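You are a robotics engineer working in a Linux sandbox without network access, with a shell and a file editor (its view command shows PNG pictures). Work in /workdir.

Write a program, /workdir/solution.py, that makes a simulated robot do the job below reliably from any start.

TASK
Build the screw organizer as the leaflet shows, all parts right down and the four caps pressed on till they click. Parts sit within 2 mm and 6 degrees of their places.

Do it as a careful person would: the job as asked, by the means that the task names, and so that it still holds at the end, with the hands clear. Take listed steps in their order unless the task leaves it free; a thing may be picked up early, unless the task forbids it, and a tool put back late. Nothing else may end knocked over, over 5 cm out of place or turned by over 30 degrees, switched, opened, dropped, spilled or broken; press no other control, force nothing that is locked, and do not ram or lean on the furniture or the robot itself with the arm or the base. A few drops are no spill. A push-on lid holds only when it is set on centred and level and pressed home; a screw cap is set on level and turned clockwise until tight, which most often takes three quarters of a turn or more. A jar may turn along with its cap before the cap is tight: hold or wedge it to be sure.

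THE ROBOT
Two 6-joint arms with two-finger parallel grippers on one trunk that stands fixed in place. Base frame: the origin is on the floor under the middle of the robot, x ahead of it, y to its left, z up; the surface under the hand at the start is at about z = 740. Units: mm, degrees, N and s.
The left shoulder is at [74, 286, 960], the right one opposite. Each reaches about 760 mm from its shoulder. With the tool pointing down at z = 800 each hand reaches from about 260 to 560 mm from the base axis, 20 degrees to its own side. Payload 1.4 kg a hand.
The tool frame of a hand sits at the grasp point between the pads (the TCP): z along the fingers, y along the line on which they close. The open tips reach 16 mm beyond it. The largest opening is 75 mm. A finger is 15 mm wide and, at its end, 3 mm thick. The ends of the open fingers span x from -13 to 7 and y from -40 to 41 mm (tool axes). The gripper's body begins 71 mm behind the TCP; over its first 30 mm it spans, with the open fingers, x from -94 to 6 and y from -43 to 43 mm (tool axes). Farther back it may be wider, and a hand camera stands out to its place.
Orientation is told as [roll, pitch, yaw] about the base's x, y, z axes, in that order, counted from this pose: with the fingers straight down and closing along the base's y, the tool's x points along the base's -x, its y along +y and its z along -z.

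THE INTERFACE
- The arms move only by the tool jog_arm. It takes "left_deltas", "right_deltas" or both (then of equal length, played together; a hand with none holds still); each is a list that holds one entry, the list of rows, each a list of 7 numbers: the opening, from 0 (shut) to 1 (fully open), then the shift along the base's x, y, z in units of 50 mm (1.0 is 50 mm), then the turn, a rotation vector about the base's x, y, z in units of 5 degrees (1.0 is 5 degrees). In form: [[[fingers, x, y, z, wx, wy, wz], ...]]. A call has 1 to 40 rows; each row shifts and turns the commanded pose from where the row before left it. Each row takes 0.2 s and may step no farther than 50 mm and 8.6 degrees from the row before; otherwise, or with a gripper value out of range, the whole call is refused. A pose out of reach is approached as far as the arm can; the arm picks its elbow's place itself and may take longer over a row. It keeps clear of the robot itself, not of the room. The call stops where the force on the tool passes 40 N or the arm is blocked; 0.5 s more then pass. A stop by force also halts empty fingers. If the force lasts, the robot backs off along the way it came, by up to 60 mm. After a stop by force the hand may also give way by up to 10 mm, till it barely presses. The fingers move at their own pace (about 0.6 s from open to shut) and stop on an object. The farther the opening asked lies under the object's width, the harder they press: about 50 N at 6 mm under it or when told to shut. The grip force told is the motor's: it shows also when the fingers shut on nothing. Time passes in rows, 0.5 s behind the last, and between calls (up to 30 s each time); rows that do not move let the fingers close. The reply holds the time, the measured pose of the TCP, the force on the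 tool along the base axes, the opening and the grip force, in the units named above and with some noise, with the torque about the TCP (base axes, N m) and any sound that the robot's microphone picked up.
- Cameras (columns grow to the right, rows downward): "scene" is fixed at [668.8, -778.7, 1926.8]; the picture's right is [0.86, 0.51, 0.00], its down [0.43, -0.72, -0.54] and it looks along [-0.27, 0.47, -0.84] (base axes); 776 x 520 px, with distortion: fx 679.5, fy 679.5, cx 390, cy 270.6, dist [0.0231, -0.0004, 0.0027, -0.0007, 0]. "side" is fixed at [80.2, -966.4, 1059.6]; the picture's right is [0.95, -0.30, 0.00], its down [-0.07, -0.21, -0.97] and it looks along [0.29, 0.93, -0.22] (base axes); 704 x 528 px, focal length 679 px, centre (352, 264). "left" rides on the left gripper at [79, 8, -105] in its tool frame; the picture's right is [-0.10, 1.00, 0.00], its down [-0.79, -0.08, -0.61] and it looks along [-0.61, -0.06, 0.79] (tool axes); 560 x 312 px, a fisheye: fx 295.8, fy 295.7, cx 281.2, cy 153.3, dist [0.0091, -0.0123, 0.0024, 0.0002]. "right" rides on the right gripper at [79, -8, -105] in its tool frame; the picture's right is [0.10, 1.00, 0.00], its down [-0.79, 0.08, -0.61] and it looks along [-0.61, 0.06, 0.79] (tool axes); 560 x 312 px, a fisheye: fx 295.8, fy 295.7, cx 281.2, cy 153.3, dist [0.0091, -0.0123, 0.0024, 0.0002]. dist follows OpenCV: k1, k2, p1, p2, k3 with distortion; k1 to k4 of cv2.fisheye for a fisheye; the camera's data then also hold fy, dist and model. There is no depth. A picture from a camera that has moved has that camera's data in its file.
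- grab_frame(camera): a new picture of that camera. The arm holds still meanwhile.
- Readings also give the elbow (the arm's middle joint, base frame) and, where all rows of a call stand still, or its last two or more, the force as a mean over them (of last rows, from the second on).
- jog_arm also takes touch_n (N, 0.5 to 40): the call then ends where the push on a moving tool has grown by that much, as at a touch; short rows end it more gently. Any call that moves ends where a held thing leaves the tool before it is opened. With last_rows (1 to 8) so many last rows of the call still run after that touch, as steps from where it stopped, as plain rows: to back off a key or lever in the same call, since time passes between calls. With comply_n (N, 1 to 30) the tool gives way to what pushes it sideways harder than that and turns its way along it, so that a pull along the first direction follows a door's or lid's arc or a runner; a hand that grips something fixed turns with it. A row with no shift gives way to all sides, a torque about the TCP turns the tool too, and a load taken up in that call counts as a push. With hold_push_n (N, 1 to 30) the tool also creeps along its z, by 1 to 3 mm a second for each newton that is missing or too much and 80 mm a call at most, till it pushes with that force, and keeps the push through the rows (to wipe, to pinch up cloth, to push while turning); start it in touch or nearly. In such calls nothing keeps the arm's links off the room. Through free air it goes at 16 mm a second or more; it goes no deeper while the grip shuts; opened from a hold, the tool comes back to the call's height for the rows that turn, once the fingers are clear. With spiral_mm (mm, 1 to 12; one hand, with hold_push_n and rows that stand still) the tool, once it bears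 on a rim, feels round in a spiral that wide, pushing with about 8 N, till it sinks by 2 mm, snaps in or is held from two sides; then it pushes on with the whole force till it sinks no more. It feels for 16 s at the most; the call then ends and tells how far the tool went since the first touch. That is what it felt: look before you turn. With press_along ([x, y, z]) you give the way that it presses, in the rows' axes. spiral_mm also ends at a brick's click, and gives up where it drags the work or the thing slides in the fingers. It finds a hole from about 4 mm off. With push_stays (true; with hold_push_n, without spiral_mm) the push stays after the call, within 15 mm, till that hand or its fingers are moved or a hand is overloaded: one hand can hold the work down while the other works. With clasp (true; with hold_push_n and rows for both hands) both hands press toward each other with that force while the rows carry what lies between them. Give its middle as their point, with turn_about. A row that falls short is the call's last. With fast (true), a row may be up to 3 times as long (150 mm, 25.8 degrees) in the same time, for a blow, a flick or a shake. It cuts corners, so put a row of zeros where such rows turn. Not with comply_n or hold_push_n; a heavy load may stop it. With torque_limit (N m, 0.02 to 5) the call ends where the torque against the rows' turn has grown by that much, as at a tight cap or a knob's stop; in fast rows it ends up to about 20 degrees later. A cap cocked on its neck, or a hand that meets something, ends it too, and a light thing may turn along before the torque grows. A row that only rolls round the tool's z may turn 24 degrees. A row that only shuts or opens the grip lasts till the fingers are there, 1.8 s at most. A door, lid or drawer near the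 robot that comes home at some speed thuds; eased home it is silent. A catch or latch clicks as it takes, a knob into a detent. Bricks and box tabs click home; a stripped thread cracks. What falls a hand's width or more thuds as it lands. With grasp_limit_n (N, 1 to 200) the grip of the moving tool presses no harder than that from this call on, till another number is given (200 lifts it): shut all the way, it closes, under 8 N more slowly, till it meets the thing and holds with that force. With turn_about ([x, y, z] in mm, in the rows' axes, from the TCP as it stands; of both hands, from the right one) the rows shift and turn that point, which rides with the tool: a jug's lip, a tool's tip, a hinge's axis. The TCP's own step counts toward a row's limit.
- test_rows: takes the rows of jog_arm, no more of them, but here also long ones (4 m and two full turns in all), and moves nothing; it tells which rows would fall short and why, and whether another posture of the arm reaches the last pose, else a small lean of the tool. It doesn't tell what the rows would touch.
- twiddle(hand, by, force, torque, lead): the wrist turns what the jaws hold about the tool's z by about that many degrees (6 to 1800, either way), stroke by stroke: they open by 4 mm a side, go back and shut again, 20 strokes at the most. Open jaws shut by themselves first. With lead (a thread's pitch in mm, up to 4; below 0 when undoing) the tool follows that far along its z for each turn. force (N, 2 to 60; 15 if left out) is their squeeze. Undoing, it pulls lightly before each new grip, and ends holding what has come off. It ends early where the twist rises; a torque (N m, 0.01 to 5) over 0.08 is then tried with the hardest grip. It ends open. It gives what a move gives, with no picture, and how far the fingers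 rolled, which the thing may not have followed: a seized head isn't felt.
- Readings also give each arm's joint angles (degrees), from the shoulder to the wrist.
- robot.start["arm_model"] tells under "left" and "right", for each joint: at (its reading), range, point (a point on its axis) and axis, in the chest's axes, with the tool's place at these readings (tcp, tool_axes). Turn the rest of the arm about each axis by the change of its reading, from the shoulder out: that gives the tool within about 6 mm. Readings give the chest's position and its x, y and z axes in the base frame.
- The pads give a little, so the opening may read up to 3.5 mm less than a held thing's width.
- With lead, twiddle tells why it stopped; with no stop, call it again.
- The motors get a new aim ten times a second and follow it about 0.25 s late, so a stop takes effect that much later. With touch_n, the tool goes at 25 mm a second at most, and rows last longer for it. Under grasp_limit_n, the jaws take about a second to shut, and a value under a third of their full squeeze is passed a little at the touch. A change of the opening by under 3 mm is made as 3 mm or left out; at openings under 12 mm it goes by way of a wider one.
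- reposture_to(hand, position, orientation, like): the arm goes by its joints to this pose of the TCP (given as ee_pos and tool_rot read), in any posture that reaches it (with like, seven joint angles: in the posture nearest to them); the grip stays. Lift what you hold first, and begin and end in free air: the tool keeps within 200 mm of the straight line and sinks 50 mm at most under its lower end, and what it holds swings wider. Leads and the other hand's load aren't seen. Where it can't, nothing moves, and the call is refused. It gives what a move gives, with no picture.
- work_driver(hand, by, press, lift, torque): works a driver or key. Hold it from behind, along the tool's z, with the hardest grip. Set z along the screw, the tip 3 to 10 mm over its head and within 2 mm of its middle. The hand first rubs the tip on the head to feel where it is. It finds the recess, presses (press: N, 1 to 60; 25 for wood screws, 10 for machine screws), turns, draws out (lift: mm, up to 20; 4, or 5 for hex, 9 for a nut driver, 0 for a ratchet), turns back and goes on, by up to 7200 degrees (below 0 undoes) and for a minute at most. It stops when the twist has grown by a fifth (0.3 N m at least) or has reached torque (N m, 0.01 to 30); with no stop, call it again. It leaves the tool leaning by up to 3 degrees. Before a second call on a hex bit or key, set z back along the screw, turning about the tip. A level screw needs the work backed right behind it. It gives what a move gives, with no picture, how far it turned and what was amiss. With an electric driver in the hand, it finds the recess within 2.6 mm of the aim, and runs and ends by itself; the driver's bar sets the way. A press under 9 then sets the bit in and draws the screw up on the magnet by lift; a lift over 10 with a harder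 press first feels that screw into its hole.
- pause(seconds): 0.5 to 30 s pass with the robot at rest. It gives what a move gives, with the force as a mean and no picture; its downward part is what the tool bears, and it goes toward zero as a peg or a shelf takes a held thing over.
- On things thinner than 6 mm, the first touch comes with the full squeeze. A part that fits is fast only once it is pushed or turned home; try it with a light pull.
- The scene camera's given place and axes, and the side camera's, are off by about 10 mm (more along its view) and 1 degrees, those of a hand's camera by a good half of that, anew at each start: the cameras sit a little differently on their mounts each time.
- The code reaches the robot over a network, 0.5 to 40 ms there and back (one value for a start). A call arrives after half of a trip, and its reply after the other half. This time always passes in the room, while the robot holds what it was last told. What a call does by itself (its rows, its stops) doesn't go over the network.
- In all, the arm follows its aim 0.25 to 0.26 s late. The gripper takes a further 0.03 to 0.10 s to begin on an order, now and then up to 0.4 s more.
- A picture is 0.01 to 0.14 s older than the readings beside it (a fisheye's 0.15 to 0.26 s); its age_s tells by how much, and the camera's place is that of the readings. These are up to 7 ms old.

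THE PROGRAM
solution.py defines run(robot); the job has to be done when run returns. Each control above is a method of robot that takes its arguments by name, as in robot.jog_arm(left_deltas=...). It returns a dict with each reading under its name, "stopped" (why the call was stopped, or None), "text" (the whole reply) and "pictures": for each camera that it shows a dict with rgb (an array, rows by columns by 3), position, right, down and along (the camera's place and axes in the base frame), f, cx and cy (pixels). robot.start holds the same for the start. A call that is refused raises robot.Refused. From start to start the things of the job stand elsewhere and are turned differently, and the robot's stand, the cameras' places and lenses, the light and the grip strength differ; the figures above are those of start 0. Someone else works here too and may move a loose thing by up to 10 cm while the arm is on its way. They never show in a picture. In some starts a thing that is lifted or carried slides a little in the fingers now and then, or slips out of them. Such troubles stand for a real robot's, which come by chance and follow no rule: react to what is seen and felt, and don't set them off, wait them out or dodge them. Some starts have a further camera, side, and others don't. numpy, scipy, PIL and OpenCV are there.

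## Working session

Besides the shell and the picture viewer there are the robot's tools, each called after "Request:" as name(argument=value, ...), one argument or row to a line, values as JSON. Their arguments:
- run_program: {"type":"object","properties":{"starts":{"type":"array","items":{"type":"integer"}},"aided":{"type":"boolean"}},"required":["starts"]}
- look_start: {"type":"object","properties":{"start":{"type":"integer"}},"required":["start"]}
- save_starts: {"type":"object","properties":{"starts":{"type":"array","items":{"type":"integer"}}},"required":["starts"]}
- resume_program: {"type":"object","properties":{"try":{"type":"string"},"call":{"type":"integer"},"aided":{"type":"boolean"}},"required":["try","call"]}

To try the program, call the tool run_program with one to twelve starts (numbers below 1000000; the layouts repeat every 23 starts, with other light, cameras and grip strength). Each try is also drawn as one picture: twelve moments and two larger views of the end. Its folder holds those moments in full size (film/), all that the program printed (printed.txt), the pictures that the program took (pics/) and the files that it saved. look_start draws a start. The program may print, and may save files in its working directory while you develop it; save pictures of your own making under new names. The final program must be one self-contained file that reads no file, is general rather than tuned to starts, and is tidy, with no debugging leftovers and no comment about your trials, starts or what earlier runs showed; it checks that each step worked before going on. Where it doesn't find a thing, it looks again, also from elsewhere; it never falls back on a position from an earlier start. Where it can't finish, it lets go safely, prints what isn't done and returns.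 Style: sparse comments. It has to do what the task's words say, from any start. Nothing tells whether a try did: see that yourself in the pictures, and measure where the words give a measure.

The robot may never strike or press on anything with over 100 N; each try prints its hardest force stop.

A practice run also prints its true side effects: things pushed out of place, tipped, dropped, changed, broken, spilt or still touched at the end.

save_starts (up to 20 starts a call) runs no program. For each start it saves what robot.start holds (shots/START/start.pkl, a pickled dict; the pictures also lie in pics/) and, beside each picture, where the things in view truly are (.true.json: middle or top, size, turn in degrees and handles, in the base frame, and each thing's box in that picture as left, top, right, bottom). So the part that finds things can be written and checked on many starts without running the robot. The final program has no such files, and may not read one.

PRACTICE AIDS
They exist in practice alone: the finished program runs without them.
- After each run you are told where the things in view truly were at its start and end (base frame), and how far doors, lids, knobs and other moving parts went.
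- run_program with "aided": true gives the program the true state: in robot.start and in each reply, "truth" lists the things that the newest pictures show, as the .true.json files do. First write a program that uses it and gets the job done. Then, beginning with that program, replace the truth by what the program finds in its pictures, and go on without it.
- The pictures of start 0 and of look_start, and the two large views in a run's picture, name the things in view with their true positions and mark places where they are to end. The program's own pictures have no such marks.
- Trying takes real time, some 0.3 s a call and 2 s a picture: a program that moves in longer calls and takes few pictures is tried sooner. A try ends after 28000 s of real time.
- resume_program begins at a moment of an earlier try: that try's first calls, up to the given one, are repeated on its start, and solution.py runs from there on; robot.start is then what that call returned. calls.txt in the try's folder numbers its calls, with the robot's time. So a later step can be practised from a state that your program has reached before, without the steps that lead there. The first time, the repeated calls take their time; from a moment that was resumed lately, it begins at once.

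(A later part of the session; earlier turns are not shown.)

```bash
cd /workdir; cat src/a_geom.py src/b_models.py src/g_room.py src/h_plan.py
```

```text
"""Builds the screw organizer in the leaflet's order: posts, long dividers, cross dividers, walls, caps.

Positions are in the kit's frame: its origin lies on the table under the middle of the base, with z up.
"""
import collections
import functools
import itertools

import cv2
import numpy as np
from scipy.linalg import block_diag
from scipy.optimize import linear_sum_assignment
from scipy.spatial import ConvexHull, cKDTree
from scipy.spatial.transform import Rotation

cv2.setNumThreads(1)

DEG = np.pi / 180
X, Y, Z = np.eye(3)
SIGNS = (-1, 1)
RANDOM = np.random.default_rng(0)


# ---------------------------------------------------------------- poses

def norm(v, **kw):
    return np.sqrt(np.square(v).sum(-1, **kw))


def unit(v):
    return v / (norm(v, keepdims=True) + 1e-12)


def pose(p=(0, 0, 0), w=(0, 0, 0)):
    """4x4 pose(s) from position(s) and rotation vector(s)."""
    p, w = np.broadcast_arrays(np.asarray(p, float), np.asarray(w, float))
    T = np.zeros(p.shape[:-1] + (4, 4))
    T[..., :3, :3] = Rotation.from_rotvec(np.array(w).reshape(-1, 3)).as_matrix().reshape(p.shape + (3,))
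    T[..., :3, 3] = p
    T[..., 3, 3] = 1
    return T


def shift(axis, mm):
    return pose(np.multiply.outer(mm, axis))


def turn(axis, degrees):
    return pose(w=np.multiply.outer(np.asarray(degrees) * DEG, axis))


def frame(y, z, p):
    """Pose(s) at p with the given z axis and the y axis nearest to y."""
    y, z, p = np.broadcast_arrays(y, unit(np.asarray(z, float)), p)
    x = unit(np.cross(y, z))
    T = pose(p)
    T[..., :3, :3] = np.stack([x, np.cross(z, x), z], -1)
    return T


def inv(T):
    out = np.zeros_like(T)
    out[..., :3, :3] = np.swapaxes(T[..., :3, :3], -1, -2)
    out[..., :3, 3] = -np.einsum('...ij,...j->...i', out[..., :3, :3], T[..., :3, 3])
    out[..., 3, 3] = 1
    return out


def move(T, points):
    return points @ np.swapaxes(T[..., :3, :3], -1, -2) + (T[:3, 3] if T.ndim == 2 else T[..., None, :3, 3])


def gap(A, B):
    """Shift and rotation vector that take pose B to pose A, in the outer axes."""
    R = A[..., :3, :3] @ np.swapaxes(B[..., :3, :3], -1, -2)
    w = Rotation.from_matrix(R.reshape(-1, 3, 3)).as_rotvec().reshape(R.shape[:-1])
    return np.concatenate([A[..., :3, 3] - B[..., :3, 3], w], -1)


def nudge(T, d):
    """The inverse of gap: T shifted by d[:3] and turned about its own origin by d[3:]."""
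    d = np.asarray(d, float)
    out = pose(w=d[..., 3:]) @ T
    out[..., :3, 3] = T[..., :3, 3] + d[..., :3]
    return out


def apart(A, B):
    d = gap(A, B)
    return norm(d[..., :3]), norm(d[..., 3:]) / DEG


def spread(mm, degrees, T=np.eye(4)):
    """Covariance of a pose change, from its standard deviations in the axes of T."""
    R = np.kron(np.eye(2), T[:3, :3])
    return R * np.r_[np.broadcast_to(mm, 3), np.broadcast_to(degrees, 3) * DEG] ** 2 @ R.T


def grid(*axes):
    return np.stack(np.meshgrid(*axes, indexing='ij'), -1).reshape(-1, len(axes)).astype(float)


def products(A, B):
    return (A[:, None] @ B[None]).reshape(-1, 4, 4)


# ---------------------------------------------------------------- solids

TABLE, MAT, PINE, CHERRY, WALNUT, BLACK, UNKNOWN = range(7)
TABLE_TOP = np.array([[-200, -430], [175, 440]])


class Piece:
    """A convex piece of a solid; a cut one is taken out of the others."""

    def __init__(self, corners, material, cut=False, round_side=False):
        self.corners = np.array(corners, float)
        self.material, self.cut, self.round_side = material, cut, round_side
        hull = ConvexHull(self.corners)
        _, first, face = np.unique(np.round(hull.equations, 4) + 0.0, axis=0, return_index=True, return_inverse=True)
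        face = face.ravel()
        self.normals, self.offsets = hull.equations[first, :3], -hull.equations[first, 3]
        self.triangles, self.facing = self.corners[hull.simplices], hull.equations[:, :3]
        self.lines = sorted({tuple(sorted(np.delete(hull.simplices[i], k))) for i in range(len(face)) for k in range(3)
                             if face[hull.neighbors[i, k]] != face[i]})

    def holds(self, points, margin=0):
        return (points @ self.normals.T < self.offsets + margin).all(-1)

    def span(self, origin, rays):
        """Where the rays enter and leave the piece, and through which faces."""
        rate = self.normals.astype(np.float32) @ rays.T
        rate[rate == 0] = 1e-12
        t = (self.offsets - self.normals @ origin).astype(np.float32)[:, None] / rate
        near, far = np.where(rate < 0, t, -np.inf), np.where(rate > 0, t, np.inf)
        return near.max(0), far.min(0), near, far


def box(xs, ys, zs, material, cut=False):
    return Piece(list(itertools.product(xs, ys, zs)), material, cut)


def rod(x, y, radii, zs, material, cut=False):
    n = 32 if np.max(radii) > 8 else 16
    rings = zip(np.broadcast_to(radii, len(zs)) / (1 - (np.pi / n) ** 2 / 3), zs)
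    return Piece([(x + r * np.cos(a), y + r * np.sin(a), z) for r, z in rings for a in np.arange(n) * 2 * np.pi / n],
                 material, cut, True)


def span(half, centre=0):
    return centre - half, centre + half


class Solid:
    def __init__(self, *pieces):
        self.adds = [p for p in pieces if not p.cut]
        self.cuts = [p for p in pieces if p.cut]
        self.corners = np.vstack([p.corners for p in self.adds])
        self.low, self.high = self.corners.min(0), self.corners.max(0)
        self.centre, self.radius = (self.low + self.high) / 2, norm(self.high - self.low) / 2

    def holds(self, points, margin=0):
        inside = np.any([p.holds(points, margin) for p in self.adds], 0)
        for p in self.cuts:
            inside &= ~p.holds(points, -margin)
        return inside

    @functools.lru_cache(None)
    def skin(self, step):
        """Points about a step apart all over the solid, corners first."""
        points = [self.corners]
        for a, b, c in np.vstack([p.triangles for p in self.adds]):
            n = int(max(norm(b - a), norm(c - a), norm(c - b)) / step * 1.5) + 2
            u = grid(*[np.linspace(0, 1, n)] * 2)
            points.append(a + u[u.sum(1) < 1.001] @ np.array([b - a, c - a]))
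        points = np.vstack(points)
        return points[np.unique(np.round(points / step), axis=0, return_index=True)[1]]

    @functools.lru_cache(None)
    def patches(self, count):
        """Points that share out the main material's surface evenly, with their area vectors."""
        pieces = [p for p in self.adds if p.material == self.adds[0].material]
        a, b, c = np.vstack([p.triangles for p in pieces]).transpose(1, 0, 2)
        area = norm(np.cross(b - a, c - a)) / 2
        k = np.arange(count) + 0.5
        i = np.searchsorted(np.cumsum(area), k / count * area.sum())
        u, v = np.sqrt(k * 0.7548777 % 1)[:, None], (k * 0.5698403 % 1)[:, None]
        points, facing = a[i] + u * (b[i] - a[i] + v * (c[i] - b[i])), np.vstack([p.facing for p in pieces])[i]
        outside = ~self.holds(points + 0.2 * facing)
        return points[outside], facing[outside] * area.sum() / count

    def edges(self):
        """A point for each millimetre of true edge: position, direction, rank for thinning, if on a round side, edge."""
        points, ways, soft, edge = [], [], [], []
        for piece in self.adds + self.cuts:
            for a, b in piece.corners[np.array(piece.lines)]:
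                n = max(1, int(round(norm(b - a))))
                points.append(a + np.outer((np.arange(n) + 0.5) / n, b - a))
                ways.append(np.tile(unit(b - a), (n, 1)))
                soft.append(np.full(n, piece.round_side and abs(unit(b - a)[2]) > 0.1))
                edge.append(np.full(n, len(edge) - len(edge) % (6 if piece.round_side and n < 4 else 1)))
        points, ways, soft, edge = map(np.concatenate, (points, ways, soft, edge))
        u = unit(np.cross(ways, np.where(abs(ways[:, 2:]) > 0.9, X, Z)))
        v = np.cross(ways, u)
        count = sum(self.holds(points + 0.2 * (np.cos(a) * u + np.sin(a) * v)).astype(int)
                    for a in (np.arange(8) + 0.5) * np.pi / 4)
        keep = (count % 4 != 0) | soft | (self.adds[0].material == BLACK)
        rank = np.arange(len(points)) * 0.6180339887 % 1
        return points[keep], ways[keep], rank[keep], soft[keep], edge[keep]

    def cast(self, origin, rays):
        """Depth of the first hit of each ray, its material, its normal and whether it lies in a recess."""
        n = len(rays)
        depth, material = np.full(n, np.inf, np.float32), np.zeros(n, int)
        normal, recess = np.zeros((n, 3), np.float32), np.zeros(n, bool)
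        cuts = None
        for piece in self.adds:
            t, end, near, _ = piece.span(origin, rays)
            i = np.flatnonzero((t < end) & (t > 0) & (t < depth))
            if not len(i):
                continue
            t, end, face, deep = t[i], end[i], piece.normals[near[:, i].argmax(0)], np.zeros(len(i), bool)
            if cuts is None:
                cuts = [p.span(origin, rays) for p in self.cuts]
            for p, (t0, t1, _, far) in zip(self.cuts, cuts):
                k = np.flatnonzero((t0[i] <= t + 0.01) & (t < t1[i]))
                t[k], face[k], deep[k] = t1[i[k]], -p.normals[far[:, i[k]].argmin(0)], True
            ok = (t < end - 0.01) & (t < depth[i])
            i = i[ok]
            depth[i], material[i], normal[i], recess[i] = t[ok], piece.material, face[ok], deep[ok]
        return depth, material, normal, recess


class Body:
    def __init__(self, solid, T=np.eye(4)):
        self.solid, self.T = solid, T


class Hits:
    """What a bundle of rays from one point meets first among some bodies and the table."""

    def __init__(self, bodies, origin, rays):
        n = len(rays)
        self.depth = np.where(rays[:, 2] < -1e-3, -origin[2] / np.minimum(rays[:, 2], -1e-3), 1e5)
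        spot = origin[:2] + rays[:, :2] * self.depth[:, None]
        self.material = np.where(((spot > TABLE_TOP[0]) & (spot < TABLE_TOP[1])).all(1), TABLE, UNKNOWN)
        self.normal = np.tile(Z, (n, 1))
        self.recess, self.body = np.zeros(n, bool), np.full(n, -1)
        for k, body in enumerate(bodies):
            to = move(body.T, body.solid.centre) - origin
            excess = to @ to - body.solid.radius ** 2
            i = np.flatnonzero(rays @ to > np.sqrt(excess)) if excess > 0 else np.arange(n)
            if not len(i):
                continue
            R = body.T[:3, :3]
            depth, material, normal, recess = body.solid.cast((origin - body.T[:3, 3]) @ R, np.float32(rays[i] @ R))
            ok = depth < self.depth[i]
            i = i[ok]
            self.depth[i], self.material[i], self.recess[i], self.body[i] = depth[ok], material[ok], recess[ok], k
            self.normal[i] = normal[ok] @ R.T


# ---------------------------------------------------------------- the gripper, in its tool frame

def finger(sign, *sections):
    """A finger with its pad at y = 0, from cross-sections (z, x from, x to, y from, y to)."""
    rings = [[(x, sign * y, z) for x in (x0, x1) for y in (y0, y1)] for z, x0, x1, y0, y1 in sections]
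    return Solid(*[Piece(a + b, BLACK) for a, b in zip(rings, rings[1:])])


FULL_OPEN = 75
FINGER_SEEN = {s: finger(s, (12.7, -5.7, 7.15, -0.4, 1.85), (-14.85, -31.2, 7.95, 0.85, 6.4),
                         (-55.1, -61.7, 8.45, 2.4, 22.65), (-62, -61.7, 8.45, 2.4, 22.65)) for s in SIGNS}
FINGER = {s: finger(s, (16, -6, 6, 0, 3), (-15, -33, 8, 0, 6.5), (-40, -60, 8, 2, 17), (-53, -94, 8, 2, 22),
                    (-64, -94, 8, 2, 23)) for s in SIGNS}
PALM = Solid(box((-96, 8), span(50), (-86, -64), BLACK), box((-97, -14), span(31), (-104, -86), BLACK),
             box((-75, -14), span(31), (-195, -104), BLACK), box((-14, 70), span(15), (-131, -113), BLACK),
             Piece([(x, y, z) for x, z in ((89, -97), (69, -113), (85, -134), (105, -118)) for y in span(22)], BLACK))
LINKS = (Solid(box(span(38), span(38), (-20, 290), UNKNOWN)), Solid(box(span(36), span(34), (-20, 270), UNKNOWN)),
         Solid(box((-95, -28), span(33), span(33), BLACK), box((-85, 34), span(36), (-105, -30), BLACK)))


def gripper(T, opening, fingers=FINGER):
    return [Body(fingers[s], T @ shift(Y, s * opening / 2)) for s in SIGNS] + [Body(PALM, T)]


def finger_points(opening):
    """Points on both fingers, for one opening or several."""
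    return np.concatenate([FINGER[s].skin(6) + np.multiply.outer(s * opening / 2, Y)[..., None, :] for s in SIGNS], -2)


# ---------------------------------------------------------------- the kit

MAT_Z, BASE_Z, GROOVE_Z = 9, 27, 23
STOCK = (-87, -29, 29, 87)
CORNERS = ((-70, -100), (70, -100), (70, 100), (-70, 100))
GROOVE_X, NOTCH_Y, RACK_Y, HOLDER_Y = 22.5, 33.2, 310, 168


def fixed_kit():
    def block(xs, ys, top, *cuts):
        return Body(Solid(box(xs, ys, (MAT_Z, top), PINE), *cuts))

    bodies = [Body(Solid(box(span(114.8), span(415), (0, MAT_Z), MAT))),
              block(span(87.8), span(117.8), BASE_Z,
                    *[box(span(7.45, x), span(7.45, y), (BASE_Z - 13, BASE_Z), PINE, True) for x, y in CORNERS],
                    *[box(span(3.8, s * GROOVE_X), span(96.5), (GROOVE_Z, BASE_Z), PINE, True) for s in SIGNS]),
              block(span(103.7), span(17.8, HOLDER_Y), 22,
                    *[box(span(8.1, x), span(8.1, HOLDER_Y), (MAT_Z, 22), PINE, True) for x in STOCK]),
              block(span(103.7), span(15, -HOLDER_Y), 19,
                    *[rod(x, -HOLDER_Y, 4.5, (MAT_Z, 19), PINE, True) for x in STOCK])]
    for s in SIGNS:
        bodies += [block(span(5, s * 95), span(49.2), 16.2), block(span(39.3), span(5, s * 125), 16.2)]
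        for y in (RACK_Y + s * 45, -RACK_Y + s * 54):
            bodies.append(block(span(99.8), span(6.8, y), 22.8,
                                *[box(span(4.2, x), span(6.8, y), (MAT_Z, 22.8), PINE, True) for x in STOCK]))
    return bodies


KIT = fixed_kit()


class Kind:
    """A kind of part; twins are the turns that leave it looking the same.

    On its way into a site it passes rims at the given heights, where its keys must be in line with its
    mates to within play (along and across).
    """

    def __init__(self, name, solid, twins, sites, pinches, stock, mate, rims, keys, play):
        self.name, self.solid, self.twins, self.pinches, self.mate, self.rims = name, solid, twins, pinches, mate, rims
        self.material = solid.adds[0].material
        self.sites = [pose(p) @ turn(Z, yaw) for p, yaw in sites]
        self.keys, self.play = np.array(keys, float), np.array(play)
        self.stock = [pose([x, y, MAT_Z - solid.low[2]]) @ turn(Z, 90) for x, y in stock]

    def foot(self, T):
        return T @ shift(Z, self.solid.low[2])

    def slack(self, site):
        """The covariance, about its foot, of a part that rests in a site."""
        along, across = 0.6 * self.play
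        swing = across / self.solid.high[0] / DEG
        return spread((along, across, 0.2), (0.6, min(swing, 0.6), swing), site)
< truncated lines 346-568 >
...), 60)

    def vantages(self, arm, target, distances, elevations, cost, count, others=None):
        """Free postures from which the hand's camera looks at a point, cheapest first, with the camera's poses."""
        n = 6000
        up, around = RANDOM.uniform(*elevations, n) * DEG, RANDOM.uniform(0, 2 * np.pi, n)
        back = np.stack([np.cos(up) * np.cos(around), np.cos(up) * np.sin(around), np.sin(up)], 1)
        cameras = frame(RANDOM.normal(size=(n, 3)) - Z * 2 * np.cos(up)[:, None], -back,
                        target + back * RANDOM.uniform(*distances, (n, 1)))
        cameras = cameras @ pose(w=RANDOM.uniform((-19, -12, 0), (-11, 12, 0), (n, 3)) * DEG)
        q = arm.model.rough(cameras @ inv(arm.model.mount()))
        ok = arm.chain.room(q) > 6
        q, cameras = q[ok], cameras[ok]
        order = np.argsort(cost(q, cameras) + norm(q - arm.q) * 0.15)
        found = []
        for k in range(0, min(len(order), 600), 40):
            found += list(order[k:k + 40][self.spare(arm, q[order[k:k + 40]], others) > 3])
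            if len(found) >= count:
                break
        return q[found[:count]], cameras[found[:count]]


def distance(sets, others):
    """The least distance of each set of points from some others, up to 60 mm."""
    near = ((sets > others.min(0) - 60) & (sets < others.max(0) + 60)).all(-1)
    gaps = np.full(near.shape, 60.0)
    if near.any():
        gaps[near] = np.minimum(cKDTree(others).query(sets[near], distance_upper_bound=60)[0], 60)
    return gaps.min(-1)


def parked(arm):
    return np.array([arm.side * 22, 0, 92, 72, 0, 0]) * DEG


# ---------------------------------------------------------------- choosing grasps

NEVER = 1000.0
SPREAD, TIP = 16, 16
HANDOVER_COST, BACK_OFF, EARLY, RACK_LEAN = 7, 50, 42, 9

Hold = collections.namedtuple('Hold', 'arm G width')


def opened(width, lean=0):
    return np.minimum(width + SPREAD + 1.6 * abs(lean), FULL_OPEN)


def leaned(kind, T, degrees):
    """A standing panel's pose, leaning over its lower edge."""
    foot = shift(Z, kind.solid.low[2] * np.sign(T[2, 2]))
    return T @ foot @ turn(X, degrees) @ inv(foot)


def hand_costs(arm, tools, widths, openings, room, lift):
    """What it costs an arm to come to each tool pose from above, to shut on a width and to leave by a lift."""
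    cost = np.full(len(tools), NEVER)
    i = np.flatnonzero((abs(tools[:, 2, 1]) < 0.42) & (tools[:, 2, 2] < 0.05) & (tools[:, 2, 3] > 5))
    if not len(i):
        return cost
    q, raised = arm.model.rough(tools[i]), arm.model.rough(shift(Z, lift) @ tools[i])
    free = np.minimum(arm.chain.room(q), arm.chain.room(raised))
    usable = np.flatnonzero((free > 2) & (abs(q - raised).max(1) < 60 * DEG))
    for k in (usable[n:n + 300] for n in range(0, len(usable), 300)):
        fingers, hand, limbs = arm.points(q[k], openings[i[k]])
        fingers = np.concatenate([fingers, move(tools[i[k]], finger_points(widths[i[k]]))], 1)
        tight, loose = room.above(fingers, 2), room.above(fingers, 5)
        body = np.min([room.above(hand, 5), room.above(limbs, 18) - 10], 0)
        price = (8 / free[k] + 1.5 * np.exp(-np.maximum(tight, 0) / 2) + 0.6 * np.exp(-np.maximum(loose, 0) / 3)
                 + 2 * np.exp(-np.maximum(body, 0) / 5) + np.exp(-np.maximum(room.above(hand, 18), 0) / 10)
                 + 0.8 * (1 + tools[i[k], 2, 2]) + 12 * tools[i[k], 2, 1] ** 2)
        cost[i[k]] = np.where((tight > 0.5) & (body > 3), price, NEVER)
    return cost


class Reach:
    """What each grasp costs one arm with the part at T, or in whichever stance suits that grasp best.

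    A stance is a height and a lean, for panels that the arm does not get to otherwise.
    """

    def __init__(self, arm, kind, T, room, top, stances, G, widths):
        costs, poses, least, widths = [], [], NEVER, np.tile(widths, len(kind.twins))
        for height, lean in stances:
            extra = 0.7 * abs(lean) + 2.5 * max(abs(lean) - RACK_LEAN, 0) + 3 * (height > 0)
            poses.append(leaned(kind, shift(Z, height) @ T, lean) @ kind.twins)
            costs.append(np.full((len(kind.twins), len(G)), NEVER))
            if extra < least - 0.5:
                costs[-1].flat = extra + hand_costs(arm, products(poses[-1], G), widths, opened(widths, lean), room, top - height)
                least = min(least, costs[-1].min() + 1)
        best = np.concatenate(costs).argmin(0)
        self.cost, self.poses = np.concatenate(costs).min(0), np.concatenate(poses)[best]
        self.stances, self.twins = np.array(stances)[best // len(kind.twins)], kind.twins[best % len(kind.twins)]


def leans(height, *degrees):
    return [(height, s * d) for d in degrees for s in SIGNS[not d:]]


def hand_points(width, step):
    """Points on a hand whose fingers are anywhere between holding a width and letting it go."""
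    return np.vstack([FINGER[s].skin(step) + s * w / 2 * Y for s in SIGNS for w in (width, opened(width))]
                     + [PALM.skin(3 * step)])


def room_for_both(A, B, a_widths, b_widths):
    """Millimetres between two hands that hold one part by the grasps A and B, as either comes and goes."""
    gaps, between = np.full(len(A), 12.0), inv(A) @ B
    for a, b in set(zip(a_widths, b_widths)):
        tree, i = cKDTree(hand_points(a, 2.5)), np.flatnonzero((a_widths == a) & (b_widths == b))
        for step, own, other in [(16, 0, 0), (5, 0, 0)] + [(7, *pair) for d in (12, 28) for pair in ((0, d), (d, 0))]:
            i = i[gaps[i] > 2]
            points = move(shift(Z, own) @ between[i] @ shift(Z, -other), hand_points(b, step))
            gaps[i] = np.minimum(gaps[i], tree.query(points, distance_upper_bound=12)[0].min(1, initial=12))
    return gaps


class Planner:
    """Which part goes to which site, by which hands and grasps."""

    def __init__(self, scene, mover):
        self.scene, self.mover = scene, mover

    def picks(self, part, room):
        standing = part.kind.stock and abs(part.T[2, 2]) > 0.9
        stances = leans(0, 0, 3, 6, RACK_LEAN, 11, 14) if standing else leans(0, 0)
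        return {arm: Reach(arm, part.kind, part.T, room, 20, stances, *part.kind.grasps[:2]) for arm in self.scene.arms}

    @staticmethod
    def place(arm, kind, site, room, *grasps):
        stances = leans(0, 0, 2, 4) if kind.stock else leans(0, 0)
        if kind in WALLS:
            stances += leans(EARLY, 0, 3, 5, 7, 9)
        return Reach(arm, kind, site, room, kind.rims[0] + 8, stances, *(grasps or kind.grasps[:2]))

    def places(self, kind, site, room):
        return {arm: self.place(arm, kind, site, room) for arm in self.scene.arms}

    @staticmethod
    def _estimate(kind, picks, places):
        weak = kind.grasps[2]
        direct = min((picks[arm].cost + places[arm].cost + weak).min() for arm in picks)
        relayed = min((picks[a].cost + weak).min() + (places[b].cost + weak).min() + HANDOVER_COST * (1 + (a is b))
                      for a in picks for b in places)
        return min(direct, relayed, 100.0)

    def jobs(self, kind, parts, sites):
        """Pairs of part and site, the one to do first at the front."""
        now, bare = [self.picks(part, self.mover.room(part)) for part in parts], self.mover.room(*parts)
        later = [picks if cheapest(picks) < 6 else self.picks(part, bare) for part, picks in zip(parts, now)]
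        places = [self.places(kind, site, bare) for site in sites]
        cost, waiting = (np.array([[self._estimate(kind, a, b) for b in places] for a in picks]) for picks in (later, now))
        cost += 0.2 * RANDOM.random(cost.shape)
        pairs = sorted(zip(*linear_sum_assignment(cost)),
                       key=lambda p: waiting[p] - cost[p] + 3 * parts[p[0]].fails - np.sign(sites[p[1]][0, 3]))
        note('costs', kind.name, cost.round(1).tolist(), np.array(pairs).tolist())
        return [(parts[i], sites[j]) for i, j in pairs]

    def holds(self, part, site):
        """The holds by which a part gets to a site, one after the other, with its pose for the first."""
        kind, room = part.kind, self.mover.room(part)
        G, widths, weak = kind.grasps
        picks, places, options = None if part.held else self.picks(part, room), self.places(kind, site, room), []
        for arm in self.scene.arms:
            if arm.part is part:
                start = inv(squared(arm.grip, arm.planned))[None], np.array([arm.width]), np.zeros(1), part.T[None]
                direct = self.place(arm, kind, site, room, *start[:2]).cost - 5 + 8 * arm.misses
            elif part.held:
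                continue
            else:
                start = G, widths, picks[arm].cost + weak + 0.5 * part.fails * RANDOM.random(len(G)), picks[arm].poses
                direct = start[2] + places[arm].cost
            k = direct.argmin()
            options.append((direct[k], [Hold(arm, start[0][k], start[1][k])], start[3][k]))
            for arms in ([arm, arm.other], [arm, arm.other, arm]):
                least = start[2].min() + (places[arms[-1]].cost + weak).min() + HANDOVER_COST * (len(arms) - 1)
                if least < min(min(option[0] for option in options), NEVER / 2):
                    options += self._relay(kind, arms, start, places[arms[-1]].cost)
        cost, holds, T = min(options, key=lambda option: option[0])
        if cost > NEVER / 2:
            raise Trouble(f'no grasp takes the {kind.name} to its place')
        note('holds', kind.name, '%.1f' % cost, [(h.arm.hand, h.G[:3, 3].round().tolist(), h.G[:3, 2].round(2).tolist()) for h in holds])
        return holds, T

    def _relay(self, kind, arms, start, end_costs, n=2500):
        def draw(G, widths, costs):
            odds = np.exp(-(costs - costs.min()) / 1.5)
            k = RANDOM.choice(len(G), n, p=odds / odds.sum())
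            return k, G[k], widths[k], costs[k]

        G, widths, weak = kind.grasps
        first, *stages = [draw(*start[:3])] + [draw(G, widths, weak)] * (len(arms) - 2) + [draw(G, widths, weak + end_costs)]
        grasps = [first[1]] + [kind.twins[RANDOM.integers(len(kind.twins), size=n)] @ stage[1] for stage in stages]
        _, _, widths, costs = zip(first, *stages)
        cost = sum(costs) + HANDOVER_COST * len(stages)
        for k in range(len(stages)):
            i = np.flatnonzero(cost < NEVER)
            gaps = room_for_both(grasps[k][i], grasps[k + 1][i], widths[k][i], widths[k + 1][i])
            cost[i] += np.where(gaps > 3, 8 / gaps.clip(1), NEVER)
        for i in np.argsort(cost)[:40]:
            holds = [Hold(arm, G[i], width[i]) for arm, G, width in zip(arms, grasps, widths)]
            if cost[i] < NEVER and all(self.meetings(kind, *pair, 1) for pair in zip(holds, holds[1:])):
                return [(cost[i], holds, start[3][first[0][i]])]
        return []

    def meetings(self, kind, giver, taker, count, n=4000):
        """Poses in the air in which one hand can pass a part to the other, the best first."""
        spots = move(inv(self.scene.kit), RANDOM.uniform((300, -130, 870), (500, 130, 1080), (n, 3)))
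        T = pose(spots, Rotation.from_quat(RANDOM.normal(size=(n, 4))).as_rotvec())
        ends = [(hold, back) for back in (0, BACK_OFF) for hold in (giver, taker)]
        for hold, back in ends:
            T = T[hold.arm.chain.room(hold.arm.model.rough(T @ hold.G @ shift(Z, -back))) > 5]
            if not len(T):
                return []
        q = [hold.arm.model.rough(T @ hold.G @ shift(Z, -back)) for hold, back in ends]
        free = np.min([hold.arm.chain.room(angles) for (hold, _), angles in zip(ends, q)], 0)
        cost = 15 / free + T[:, 2, 3] / 150 + sum((T @ hold.G @ hold.arm.model.mount())[:, 2, 2] for hold in (giver, taker))
        found, room = [], self.mover.room()
        for k in np.argsort(cost)[:40]:
            clouds = [hold.arm.points(angles[k], opened(hold.width)) for (hold, _), angles in zip(ends, q)]
            points = np.vstack([np.vstack(cloud) for cloud in clouds] + [move(T[k], kind.solid.skin(8))])
            if (room.above(points, 18) > 20 and move(self.scene.kit, np.vstack([c[1] for c in clouds]))[:, 0].min() > 135
                    and min(distance(clouds[a][2][None], np.vstack(clouds[1 - a]))[0] for a in (0, 1)) > 35
                    and distance(clouds[0][1][None], clouds[1][1])[0] > 20):
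                found.append(T[k])
                if len(found) == count:
                    break
        return found

    def poke(self, part, spot, depth):
        """An arm and a tool pose that set the shut fingertips on a spot on top of a part, which may sink by a depth."""
        ways = unit(grid(*[np.linspace(-0.9, 0.9, 13)] * 2, [-1]))
        tools = products(frame(Y, ways, spot - (TIP - 1) * ways), turn(Z, np.arange(0, 360, 30)))
        across = abs(tools[:, :3, 1] @ part.T[:3, 1]) * bool(part.kind.stock)
        options, shut = [], np.zeros(len(tools))
        for arm in self.scene.arms:
            cost = hand_costs(arm, shift(Z, -depth) @ tools, shut, shut, self.mover.room(part), depth + 20)
            cost += 2 * across + 6 * (1 + tools[:, 2, 2])
            options.append((cost.min(), arm, tools[cost.argmin()]))
        cost, arm, tool = min(options, key=lambda option: option[0])
        if cost > NEVER / 2:
            raise Trouble(f'no finger gets to the top of the {part.kind.name}')
        return arm, tool

    def resting_place(self, arm, n=1500):
        """A tool pose that sets the part in the hand onto a free, low spot."""
        part, room, widths = arm.part, self.mover.room(), np.full(n, arm.width)
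        T = turn(Z, RANDOM.uniform(0, 360, n)) @ levelled(part.T, 90)
        T[:, :2, 3] = RANDOM.uniform((-180, -400), (150, 400), (n, 2))
        T[:, 2, 3] -= room.above(move(T, part.solid.skin(8)), 18)
        tools = T @ inv(arm.grip)
        return tools[np.argmin(hand_costs(arm, tools, widths, opened(widths), room, 20) + T[:, 2, 3] / 2)]

    def walled_in(self):
        """A cap that is within easy reach now, but would not be once the organizer stands."""
        caps = [part for part in self.scene.parts if part.kind is CAP and part.site is None]
        built = KIT + [Body(kind.solid, site) for kind in ORDER for site in kind.sites]
        for cap in caps:
            if cap.T is not None and abs(cap.T[1, 3] + HOLDER_Y) + abs(cap.T[2, 3] - CAP_HOLDER[0][2, 3]) > 8 and cap.fails < 3:
                later = cheapest(self.picks(cap, self.mover.room_of(built)))
                if later > 6 and cheapest(self.picks(cap, self.mover.room(cap))) < min(later - 2, 20):
                    return cap

    def free_hole(self, cap):
        """The hole of the cap holder that is best to put a cap in for later."""
        room = self.mover.room(cap)
        return min(CAP_HOLDER, key=lambda hole: cheapest(self.places(CAP, hole, room))
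                   - NEVER * min(room.above(move(hole, CAP.solid.adds[0].corners), 2) + 1, 0))


def cheapest(reaches):
    return min(reach.cost.min() for reach in reaches.values())
```

```bash
cd /workdir; sed -n 82,160p src/b_models.py; sed -n 1,155p src/g_room.py
```

```text
        along, across = 0.6 * self.play
        swing = across / self.solid.high[0] / DEG
        return spread((along, across, 0.2), (0.6, min(swing, 0.6), swing), site)

    def grasps(self):
        """Tool poses in the part's frame, the part's width between the pads, and a cost for a weak hold."""
        pad = np.insert(grid(np.arange(-29, 7, 2), np.arange(-13, 16, 2)), 1, 0, 1)
        pad = pad[FINGER[1].holds(pad + 0.5 * Y)]
        found = []
        for axis, width, anchors, backs in self.pinches:
            ways = move(turn(axis, np.arange(0, 360, 7.5)), np.roll(axis, 1)[None])[:, 0]
            G = np.array([(way, anchor - back * way) for anchor in anchors for way in ways for back in backs])
            G = frame(axis, G[:, 0], G[:, 1])
            area = np.min([self.solid.holds(move(G, pad + s * (width / 2 - 0.5) * Y)).sum(1) for s in SIGNS], 0) * 4
            ok = (area >= 30) & (move(inv(G), self.solid.corners)[..., 2].min(1) > -52)
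            cost = 25 / area[ok] + (norm(G[ok, :2, 3]) / 70) ** 2 + 2 * (width > 60)
            found.append((G[ok], np.full(ok.sum(), float(width)), cost))
        return [np.concatenate(column) for column in zip(*found)]


def panel(name, material, length, height, notches, sites, stock, mate, rims, play, key=None):
    a, h = length / 2, height / 2
    solid = Solid(box(span(a), span(3), span(h), material),
                  *[box(span(3.85, x), span(3), zs, material, True) for x, zs in notches])
    along = np.linspace(10 - a, a - 10, int(length / 12))
    rim = np.vstack([grid(along, [0], (8 - h, h - 8)), grid((8 - a, a - 8), [0], (-8, 8))])
    twins = turn(Z, (0, 180)) if notches else products(turn(Z, (0, 180)), turn(X, (0, 180)))
    pinches = [(Y, 6, rim, (0, 6))] + [(s * Z, height, grid(along[1::2], [0], [0]), (13.7, 16)) for s in SIGNS]
    return Kind(name, solid, twins, sites, pinches, stock, mate, rims, grid(span(key or a), [0], [-h]), play)


POST = Kind('corner post',
            Solid(box(span(12), span(12), (-23, 35), WALNUT), box(span(7), span(7), (-35, -23), WALNUT),
                  box((6, 12), span(3.5), (-23, 35), WALNUT, True), box(span(3.5), (6, 12), (-23, 35), WALNUT, True),
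                  rod(0, 0, 4, (23, 35), WALNUT, True)),
            turn(Z, [0]), [((x, y, BASE_Z + 23), 90 * k) for k, (x, y) in enumerate(CORNERS)],
            [(axis, 24, grid([0], [0], (29, 20, 8, -4, -15)), (0, 7)) for axis in (X, Y, -X, -Y)]
            + [(s * Z, 70, [np.zeros(3)], (6, 10)) for s in SIGNS], [], None, [12],
            grid(span(7), span(7), [-35]), (0.5, 0.5))
LONG_DIVIDER = panel('long divider', CHERRY, 191, 56, [(s * NOTCH_Y, (1.5, 28)) for s in SIGNS],
                     [((s * GROOVE_X, 0, GROOVE_Z + 28), 90) for s in SIGNS], [(x, -RACK_Y) for x in STOCK[2:]],
                     None, [4], (1, 0.8))
CROSS_DIVIDER = panel('cross divider', CHERRY, 131, 52, [(s * GROOVE_X, (-26, 1)) for s in SIGNS],
                      [((0, s * NOTCH_Y, BASE_Z + 26), 0) for s in SIGNS], [(x, -RACK_Y) for x in STOCK[:2]],
                      LONG_DIVIDER, [52, 25.5], (0.85, 0.85), GROOVE_X)
LONG_WALL = panel('long wall', PINE, 187, 57, [], [((s * 70, 0, BASE_Z + 28.5), 90) for s in SIGNS],
                  [(x, RACK_Y) for x in STOCK[2:]], POST, [58, 58], (2, 0.5))
SHORT_WALL = panel('short wall', PINE, 127, 57, [], [((0, s * 100, BASE_Z + 28.5), 0) for s in SIGNS],
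                   [(x, RACK_Y) for x in STOCK[:2]], POST, [58, 58], (2, 0.5))
CAP = Kind('cap', Solid(rod(0, 0, (14.9, 14.9, 10, 3), (-6, 5, 6.7, 8), WALNUT),
                        rod(0, 0, (2.6, 3.8, 3.8), (-14, -12.6, -6), PINE)),
           turn(Z, np.arange(0, 360, 15)), [((x, y, BASE_Z + 58 + 6), 0) for x, y in CORNERS],
           [(s * Y, 30, [np.zeros(3)], (5, 8, 11, 14)) for s in SIGNS], [], POST, [8], [(0, 0, -14)], (0.7, 0.7))
CAP_HOLDER = [pose([x, -HOLDER_Y, 25]) for x in STOCK]
CAP_TIPPED = 34
WALLS = (LONG_WALL, SHORT_WALL)
ORDER = (POST, LONG_DIVIDER, CROSS_DIVIDER, *WALLS, CAP)


class Part(Body):
    """One loose part. T is None while it is not known where it is.

    site is the place that it was let go in, and home tells that it was seen right down in it.
    """

    def __init__(self, kind, T=None):
        super().__init__(kind.solid, T)
        self.kind, self.site, self.fails = kind, None, 0
        self.held = self.clicked = self.home = False
        self.views, self.certain = [], T is not None

    def settle(self, fit, views):
        """Takes the pose found in some pictures."""
        self.T, self.views = fit.T, seeing(views, self.kind, fit.T)
        self.certain = fit.quality > 0.55 and fit.lead > 22 and len(self.views) > 1


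# ---------------------------------------------------------------- moving without touching anything

LEAFLET_X = 172
LEAST_BEND = 14.5 * DEG
NOBODY = np.full((1, 3), 1e4)


class Room:
    """The height of all that stands on and round the table, on a millimetre grid, widened by several margins."""

    HALF = np.array([420, 600])

    def __init__(self, bodies, kit, slid):
        cells = np.ogrid[-self.HALF[0]:self.HALF[0] + 1, -self.HALF[1]:self.HALF[1] + 1]
        ahead, x, y = (np.float32(row[0] * cells[0] + row[1] * cells[1] + row[3]) for row in (kit[0], slid[0], slid[1]))
        leaflet = np.clip((x - LEAFLET_X) * 2, 0, 250) * (abs(y) < 250)
        height = np.float32(functools.reduce(np.maximum, [
            155 * (ahead < 180), leaflet, 2000 * (x > 395), 165 * (y > 475), 70 * (y < -440)]))
        for body in bodies:
            for piece in body.solid.adds:
                corners = move(body.T, piece.corners)
                cells = np.clip(np.round(corners[:, :2] + self.HALF), 0, 2 * self.HALF).astype(np.int32)
                low, high = cells.min(0), cells.max(0) + 1
                patch = np.zeros(high - low, np.float32)
                cv2.fillConvexPoly(patch, cv2.convexHull((cells - low)[:, ::-1].copy()), float(corners[:, 2].max()))
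                area = height[low[0]:high[0], low[1]:high[1]]
                np.maximum(area, patch, out=area)
        self.maps = {r: cv2.dilate(height, cv2.getStructuringElement(cv2.MORPH_ELLIPSE if r < 6 else cv2.MORPH_RECT,
                                                                     (2 * r + 1,) * 2)) for r in (2, 5, 9, 18)}

    def above(self, points, margin):
        """How far the lowest of each set of points lies above what is within a margin of it."""
        cells = np.clip(points[..., :2] + self.HALF + 0.5, 0, 2 * self.HALF).astype(np.int32)
        return (points[..., 2] - self.maps[margin][cells[..., 0], cells[..., 1]]).min(-1)


class Mover:
    """Routes and viewpoints for the arms."""

    def __init__(self, scene):
        self.scene, self.rooms = scene, {}

    def room(self, *but):
        return self.room_of([b for b in self.scene.bodies(*but) if not getattr(b, 'held', False)])

    def room_of(self, bodies):
        key = np.round([b.T for b in bodies] + [self.scene.kit], 1).tobytes()
        if key not in self.rooms:
            self.rooms = {**dict(list(self.rooms.items())[-2:]), key: Room(bodies, self.scene.kit, self.scene.slid)}
        return self.rooms[key]

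    @staticmethod
    def cloud(arm, q):
        """Points on the fingers with what they hold, on the hand and on the arm."""
        fingers, hand, limbs = arm.points(q, arm.gape)
        if arm.part is not None:
            fingers = np.concatenate([fingers, move(arm.model.tool(q) @ arm.grip, arm.part.solid.skin(8))], -2)
        return fingers, hand, limbs

    def spare(self, arm, q, others=None):
        """Millimetres to spare beyond the margins for free travel, at each posture. others: the other arm's points."""
        fingers, hand, limbs = self.cloud(arm, q)
        room = self.room()
        near = np.concatenate([fingers[:, ::3], hand], 1)
        spare = np.min([room.above(fingers, 9) - 10, room.above(hand, 18) - 12, room.above(limbs, 18) - 15,
                        move(self.scene.kit, near)[..., 0].min(1) - 130], 0)
        if others is None:
            others = np.vstack(self.cloud(arm.other, arm.other.q))
        ok = spare > -20
        spare[ok] = np.minimum(spare[ok], distance(np.concatenate([near, limbs], 1)[ok], others) - 32)
        return spare

    def route(self, arm, goal):
        """Joint waypoints to a posture, or None."""
        def raised(q, mm):
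            return arm.model.rough(shift(Z, mm) @ arm.model.tool(q), LEAST_BEND)

        def length(way):
            return norm(np.diff([arm.q, *way], axis=0) * [2, 2, 2, 1, 1, 0.6]).sum()

        ends = np.minimum(self.spare(arm, np.array([arm.q, goal])), 0)
        ups = [[[]] + [[raised(q, mm)] for mm in (50, 110)] for q in (arm.q, goal)]
        middles = [[]] + [[np.r_[swing, parked(arm)[1:4], q[4:] * k]] for q in (arm.q, goal) for k in (0, 1)
                          for swing in (arm.q[0], goal[0], parked(arm)[0])]
        ways = [a + m + b + [goal] for a in ups[0] for b in ups[1] for m in middles]
        ways.sort(key=length)
        wild = (arm.q + goal) / 2 + RANDOM.normal(size=(80, 6)) * 30 * DEG
        ways += sorted([ups[0][1] * (k % 2) + [q] + ups[1][1] * (k % 2) + [goal] for k, q in enumerate(wild)], key=length)
        for way in ways:
            if len(way) > 1 and arm.chain.room(np.array(way[:-1])).min() < 2:
                continue
            path = interpolate([arm.q, *way], 1.5)
            gone = [np.r_[0, np.cumsum(abs(np.diff(p, axis=0)).max(1))] / DEG for p in (path, path[::-1])]
            least = np.minimum(np.where(gone[0] < 12, ends[0], 0), np.where(gone[1][::-1] < 12, ends[1], 0)) - 1.5
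            if all((self.spare(arm, path[k::4]) > least[k::4]).all() for k in (1, 3, 0, 2) if k < len(path)):
                return way

    def go(self, arm, goal):
        """Travels to a posture; the other arm makes way if it has to."""
        self.make_way(arm, goal[None])
        if not self.try_go(arm, goal):
            self.park(arm.other)
            if not self.try_go(arm, goal):
                raise Trouble(f'no free way for the {arm.hand} arm')

    def try_go(self, arm, goal):
        if abs(goal - arm.q).max() < 0.3 * DEG:
            return True
        way = self.route(arm, goal)
        if way is not None:
            arm.travel(way)
        return way is not None

    def park(self, arm):
        if abs(arm.q - parked(arm)).max() > 5 * DEG and not self.try_go(arm, parked(arm)):
            raise Trouble(f'no free way back for the {arm.hand} arm')

    def make_way(self, arm, q):
        """Parks the other arm if it is too near to some postures."""
        if distance(np.concatenate(self.cloud(arm, q), 1), np.vstack(self.cloud(arm.other, arm.other.q))).min() < 32:
            self.park(arm.other)

    def clear(self, arm, T, way, least=15):
        """The nearest tool pose along a way from T from which the arm may travel freely."""
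        q = arm.model.rough(shift(way, np.arange(least, least + 100, 5)) @ T, LEAST_BEND)
        count = max(np.cumprod(arm.chain.room(q) > 1).sum(), 1)
        return arm.model.tool(q[np.minimum(self.spare(arm, q[:count], NOBODY), 2).argmax()])

    def come(self, arm, T, way, least=15):
        """Travels to where a straight move to the tool pose T can begin, and gives that pose."""
        start = self.clear(arm, T, way, least)
        self.make_way(arm, arm.model.rough(nudge(T, np.outer(np.linspace(0, 1, 5), gap(start, T)))))
        self.go(arm, arm.model.solve(start))
        return start

    def approach(self, arm, T):
        """Travels to a tool pose close to the other hand, the last of the way along the fingers."""
        backs = T @ shift(Z, -np.arange(0, 100, 10))
        q = arm.model.rough(backs)
        count = max(np.cumprod(arm.chain.room(q) > 1).sum(), 1)
        k = np.minimum(self.spare(arm, q[:count]), 2).argmax()
        if not self.try_go(arm, arm.model.solve(backs[k])):
            raise Trouble('no free way to the other hand')
        if k:
            arm.line(T)

    def leave(self, arm, way, least=15):
        return arm.line(self.clear(arm, arm.tool, way, least), 60)

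    def vantages(self, arm, target, distances, elevations, cost, count, others=None):
        """Free postures from which the hand's camera looks at a point, cheapest first, with the camera's poses."""
        n = 6000
        up, around = RANDOM.uniform(*elevations, n) * DEG, RANDOM.uniform(0, 2 * np.pi, n)
```

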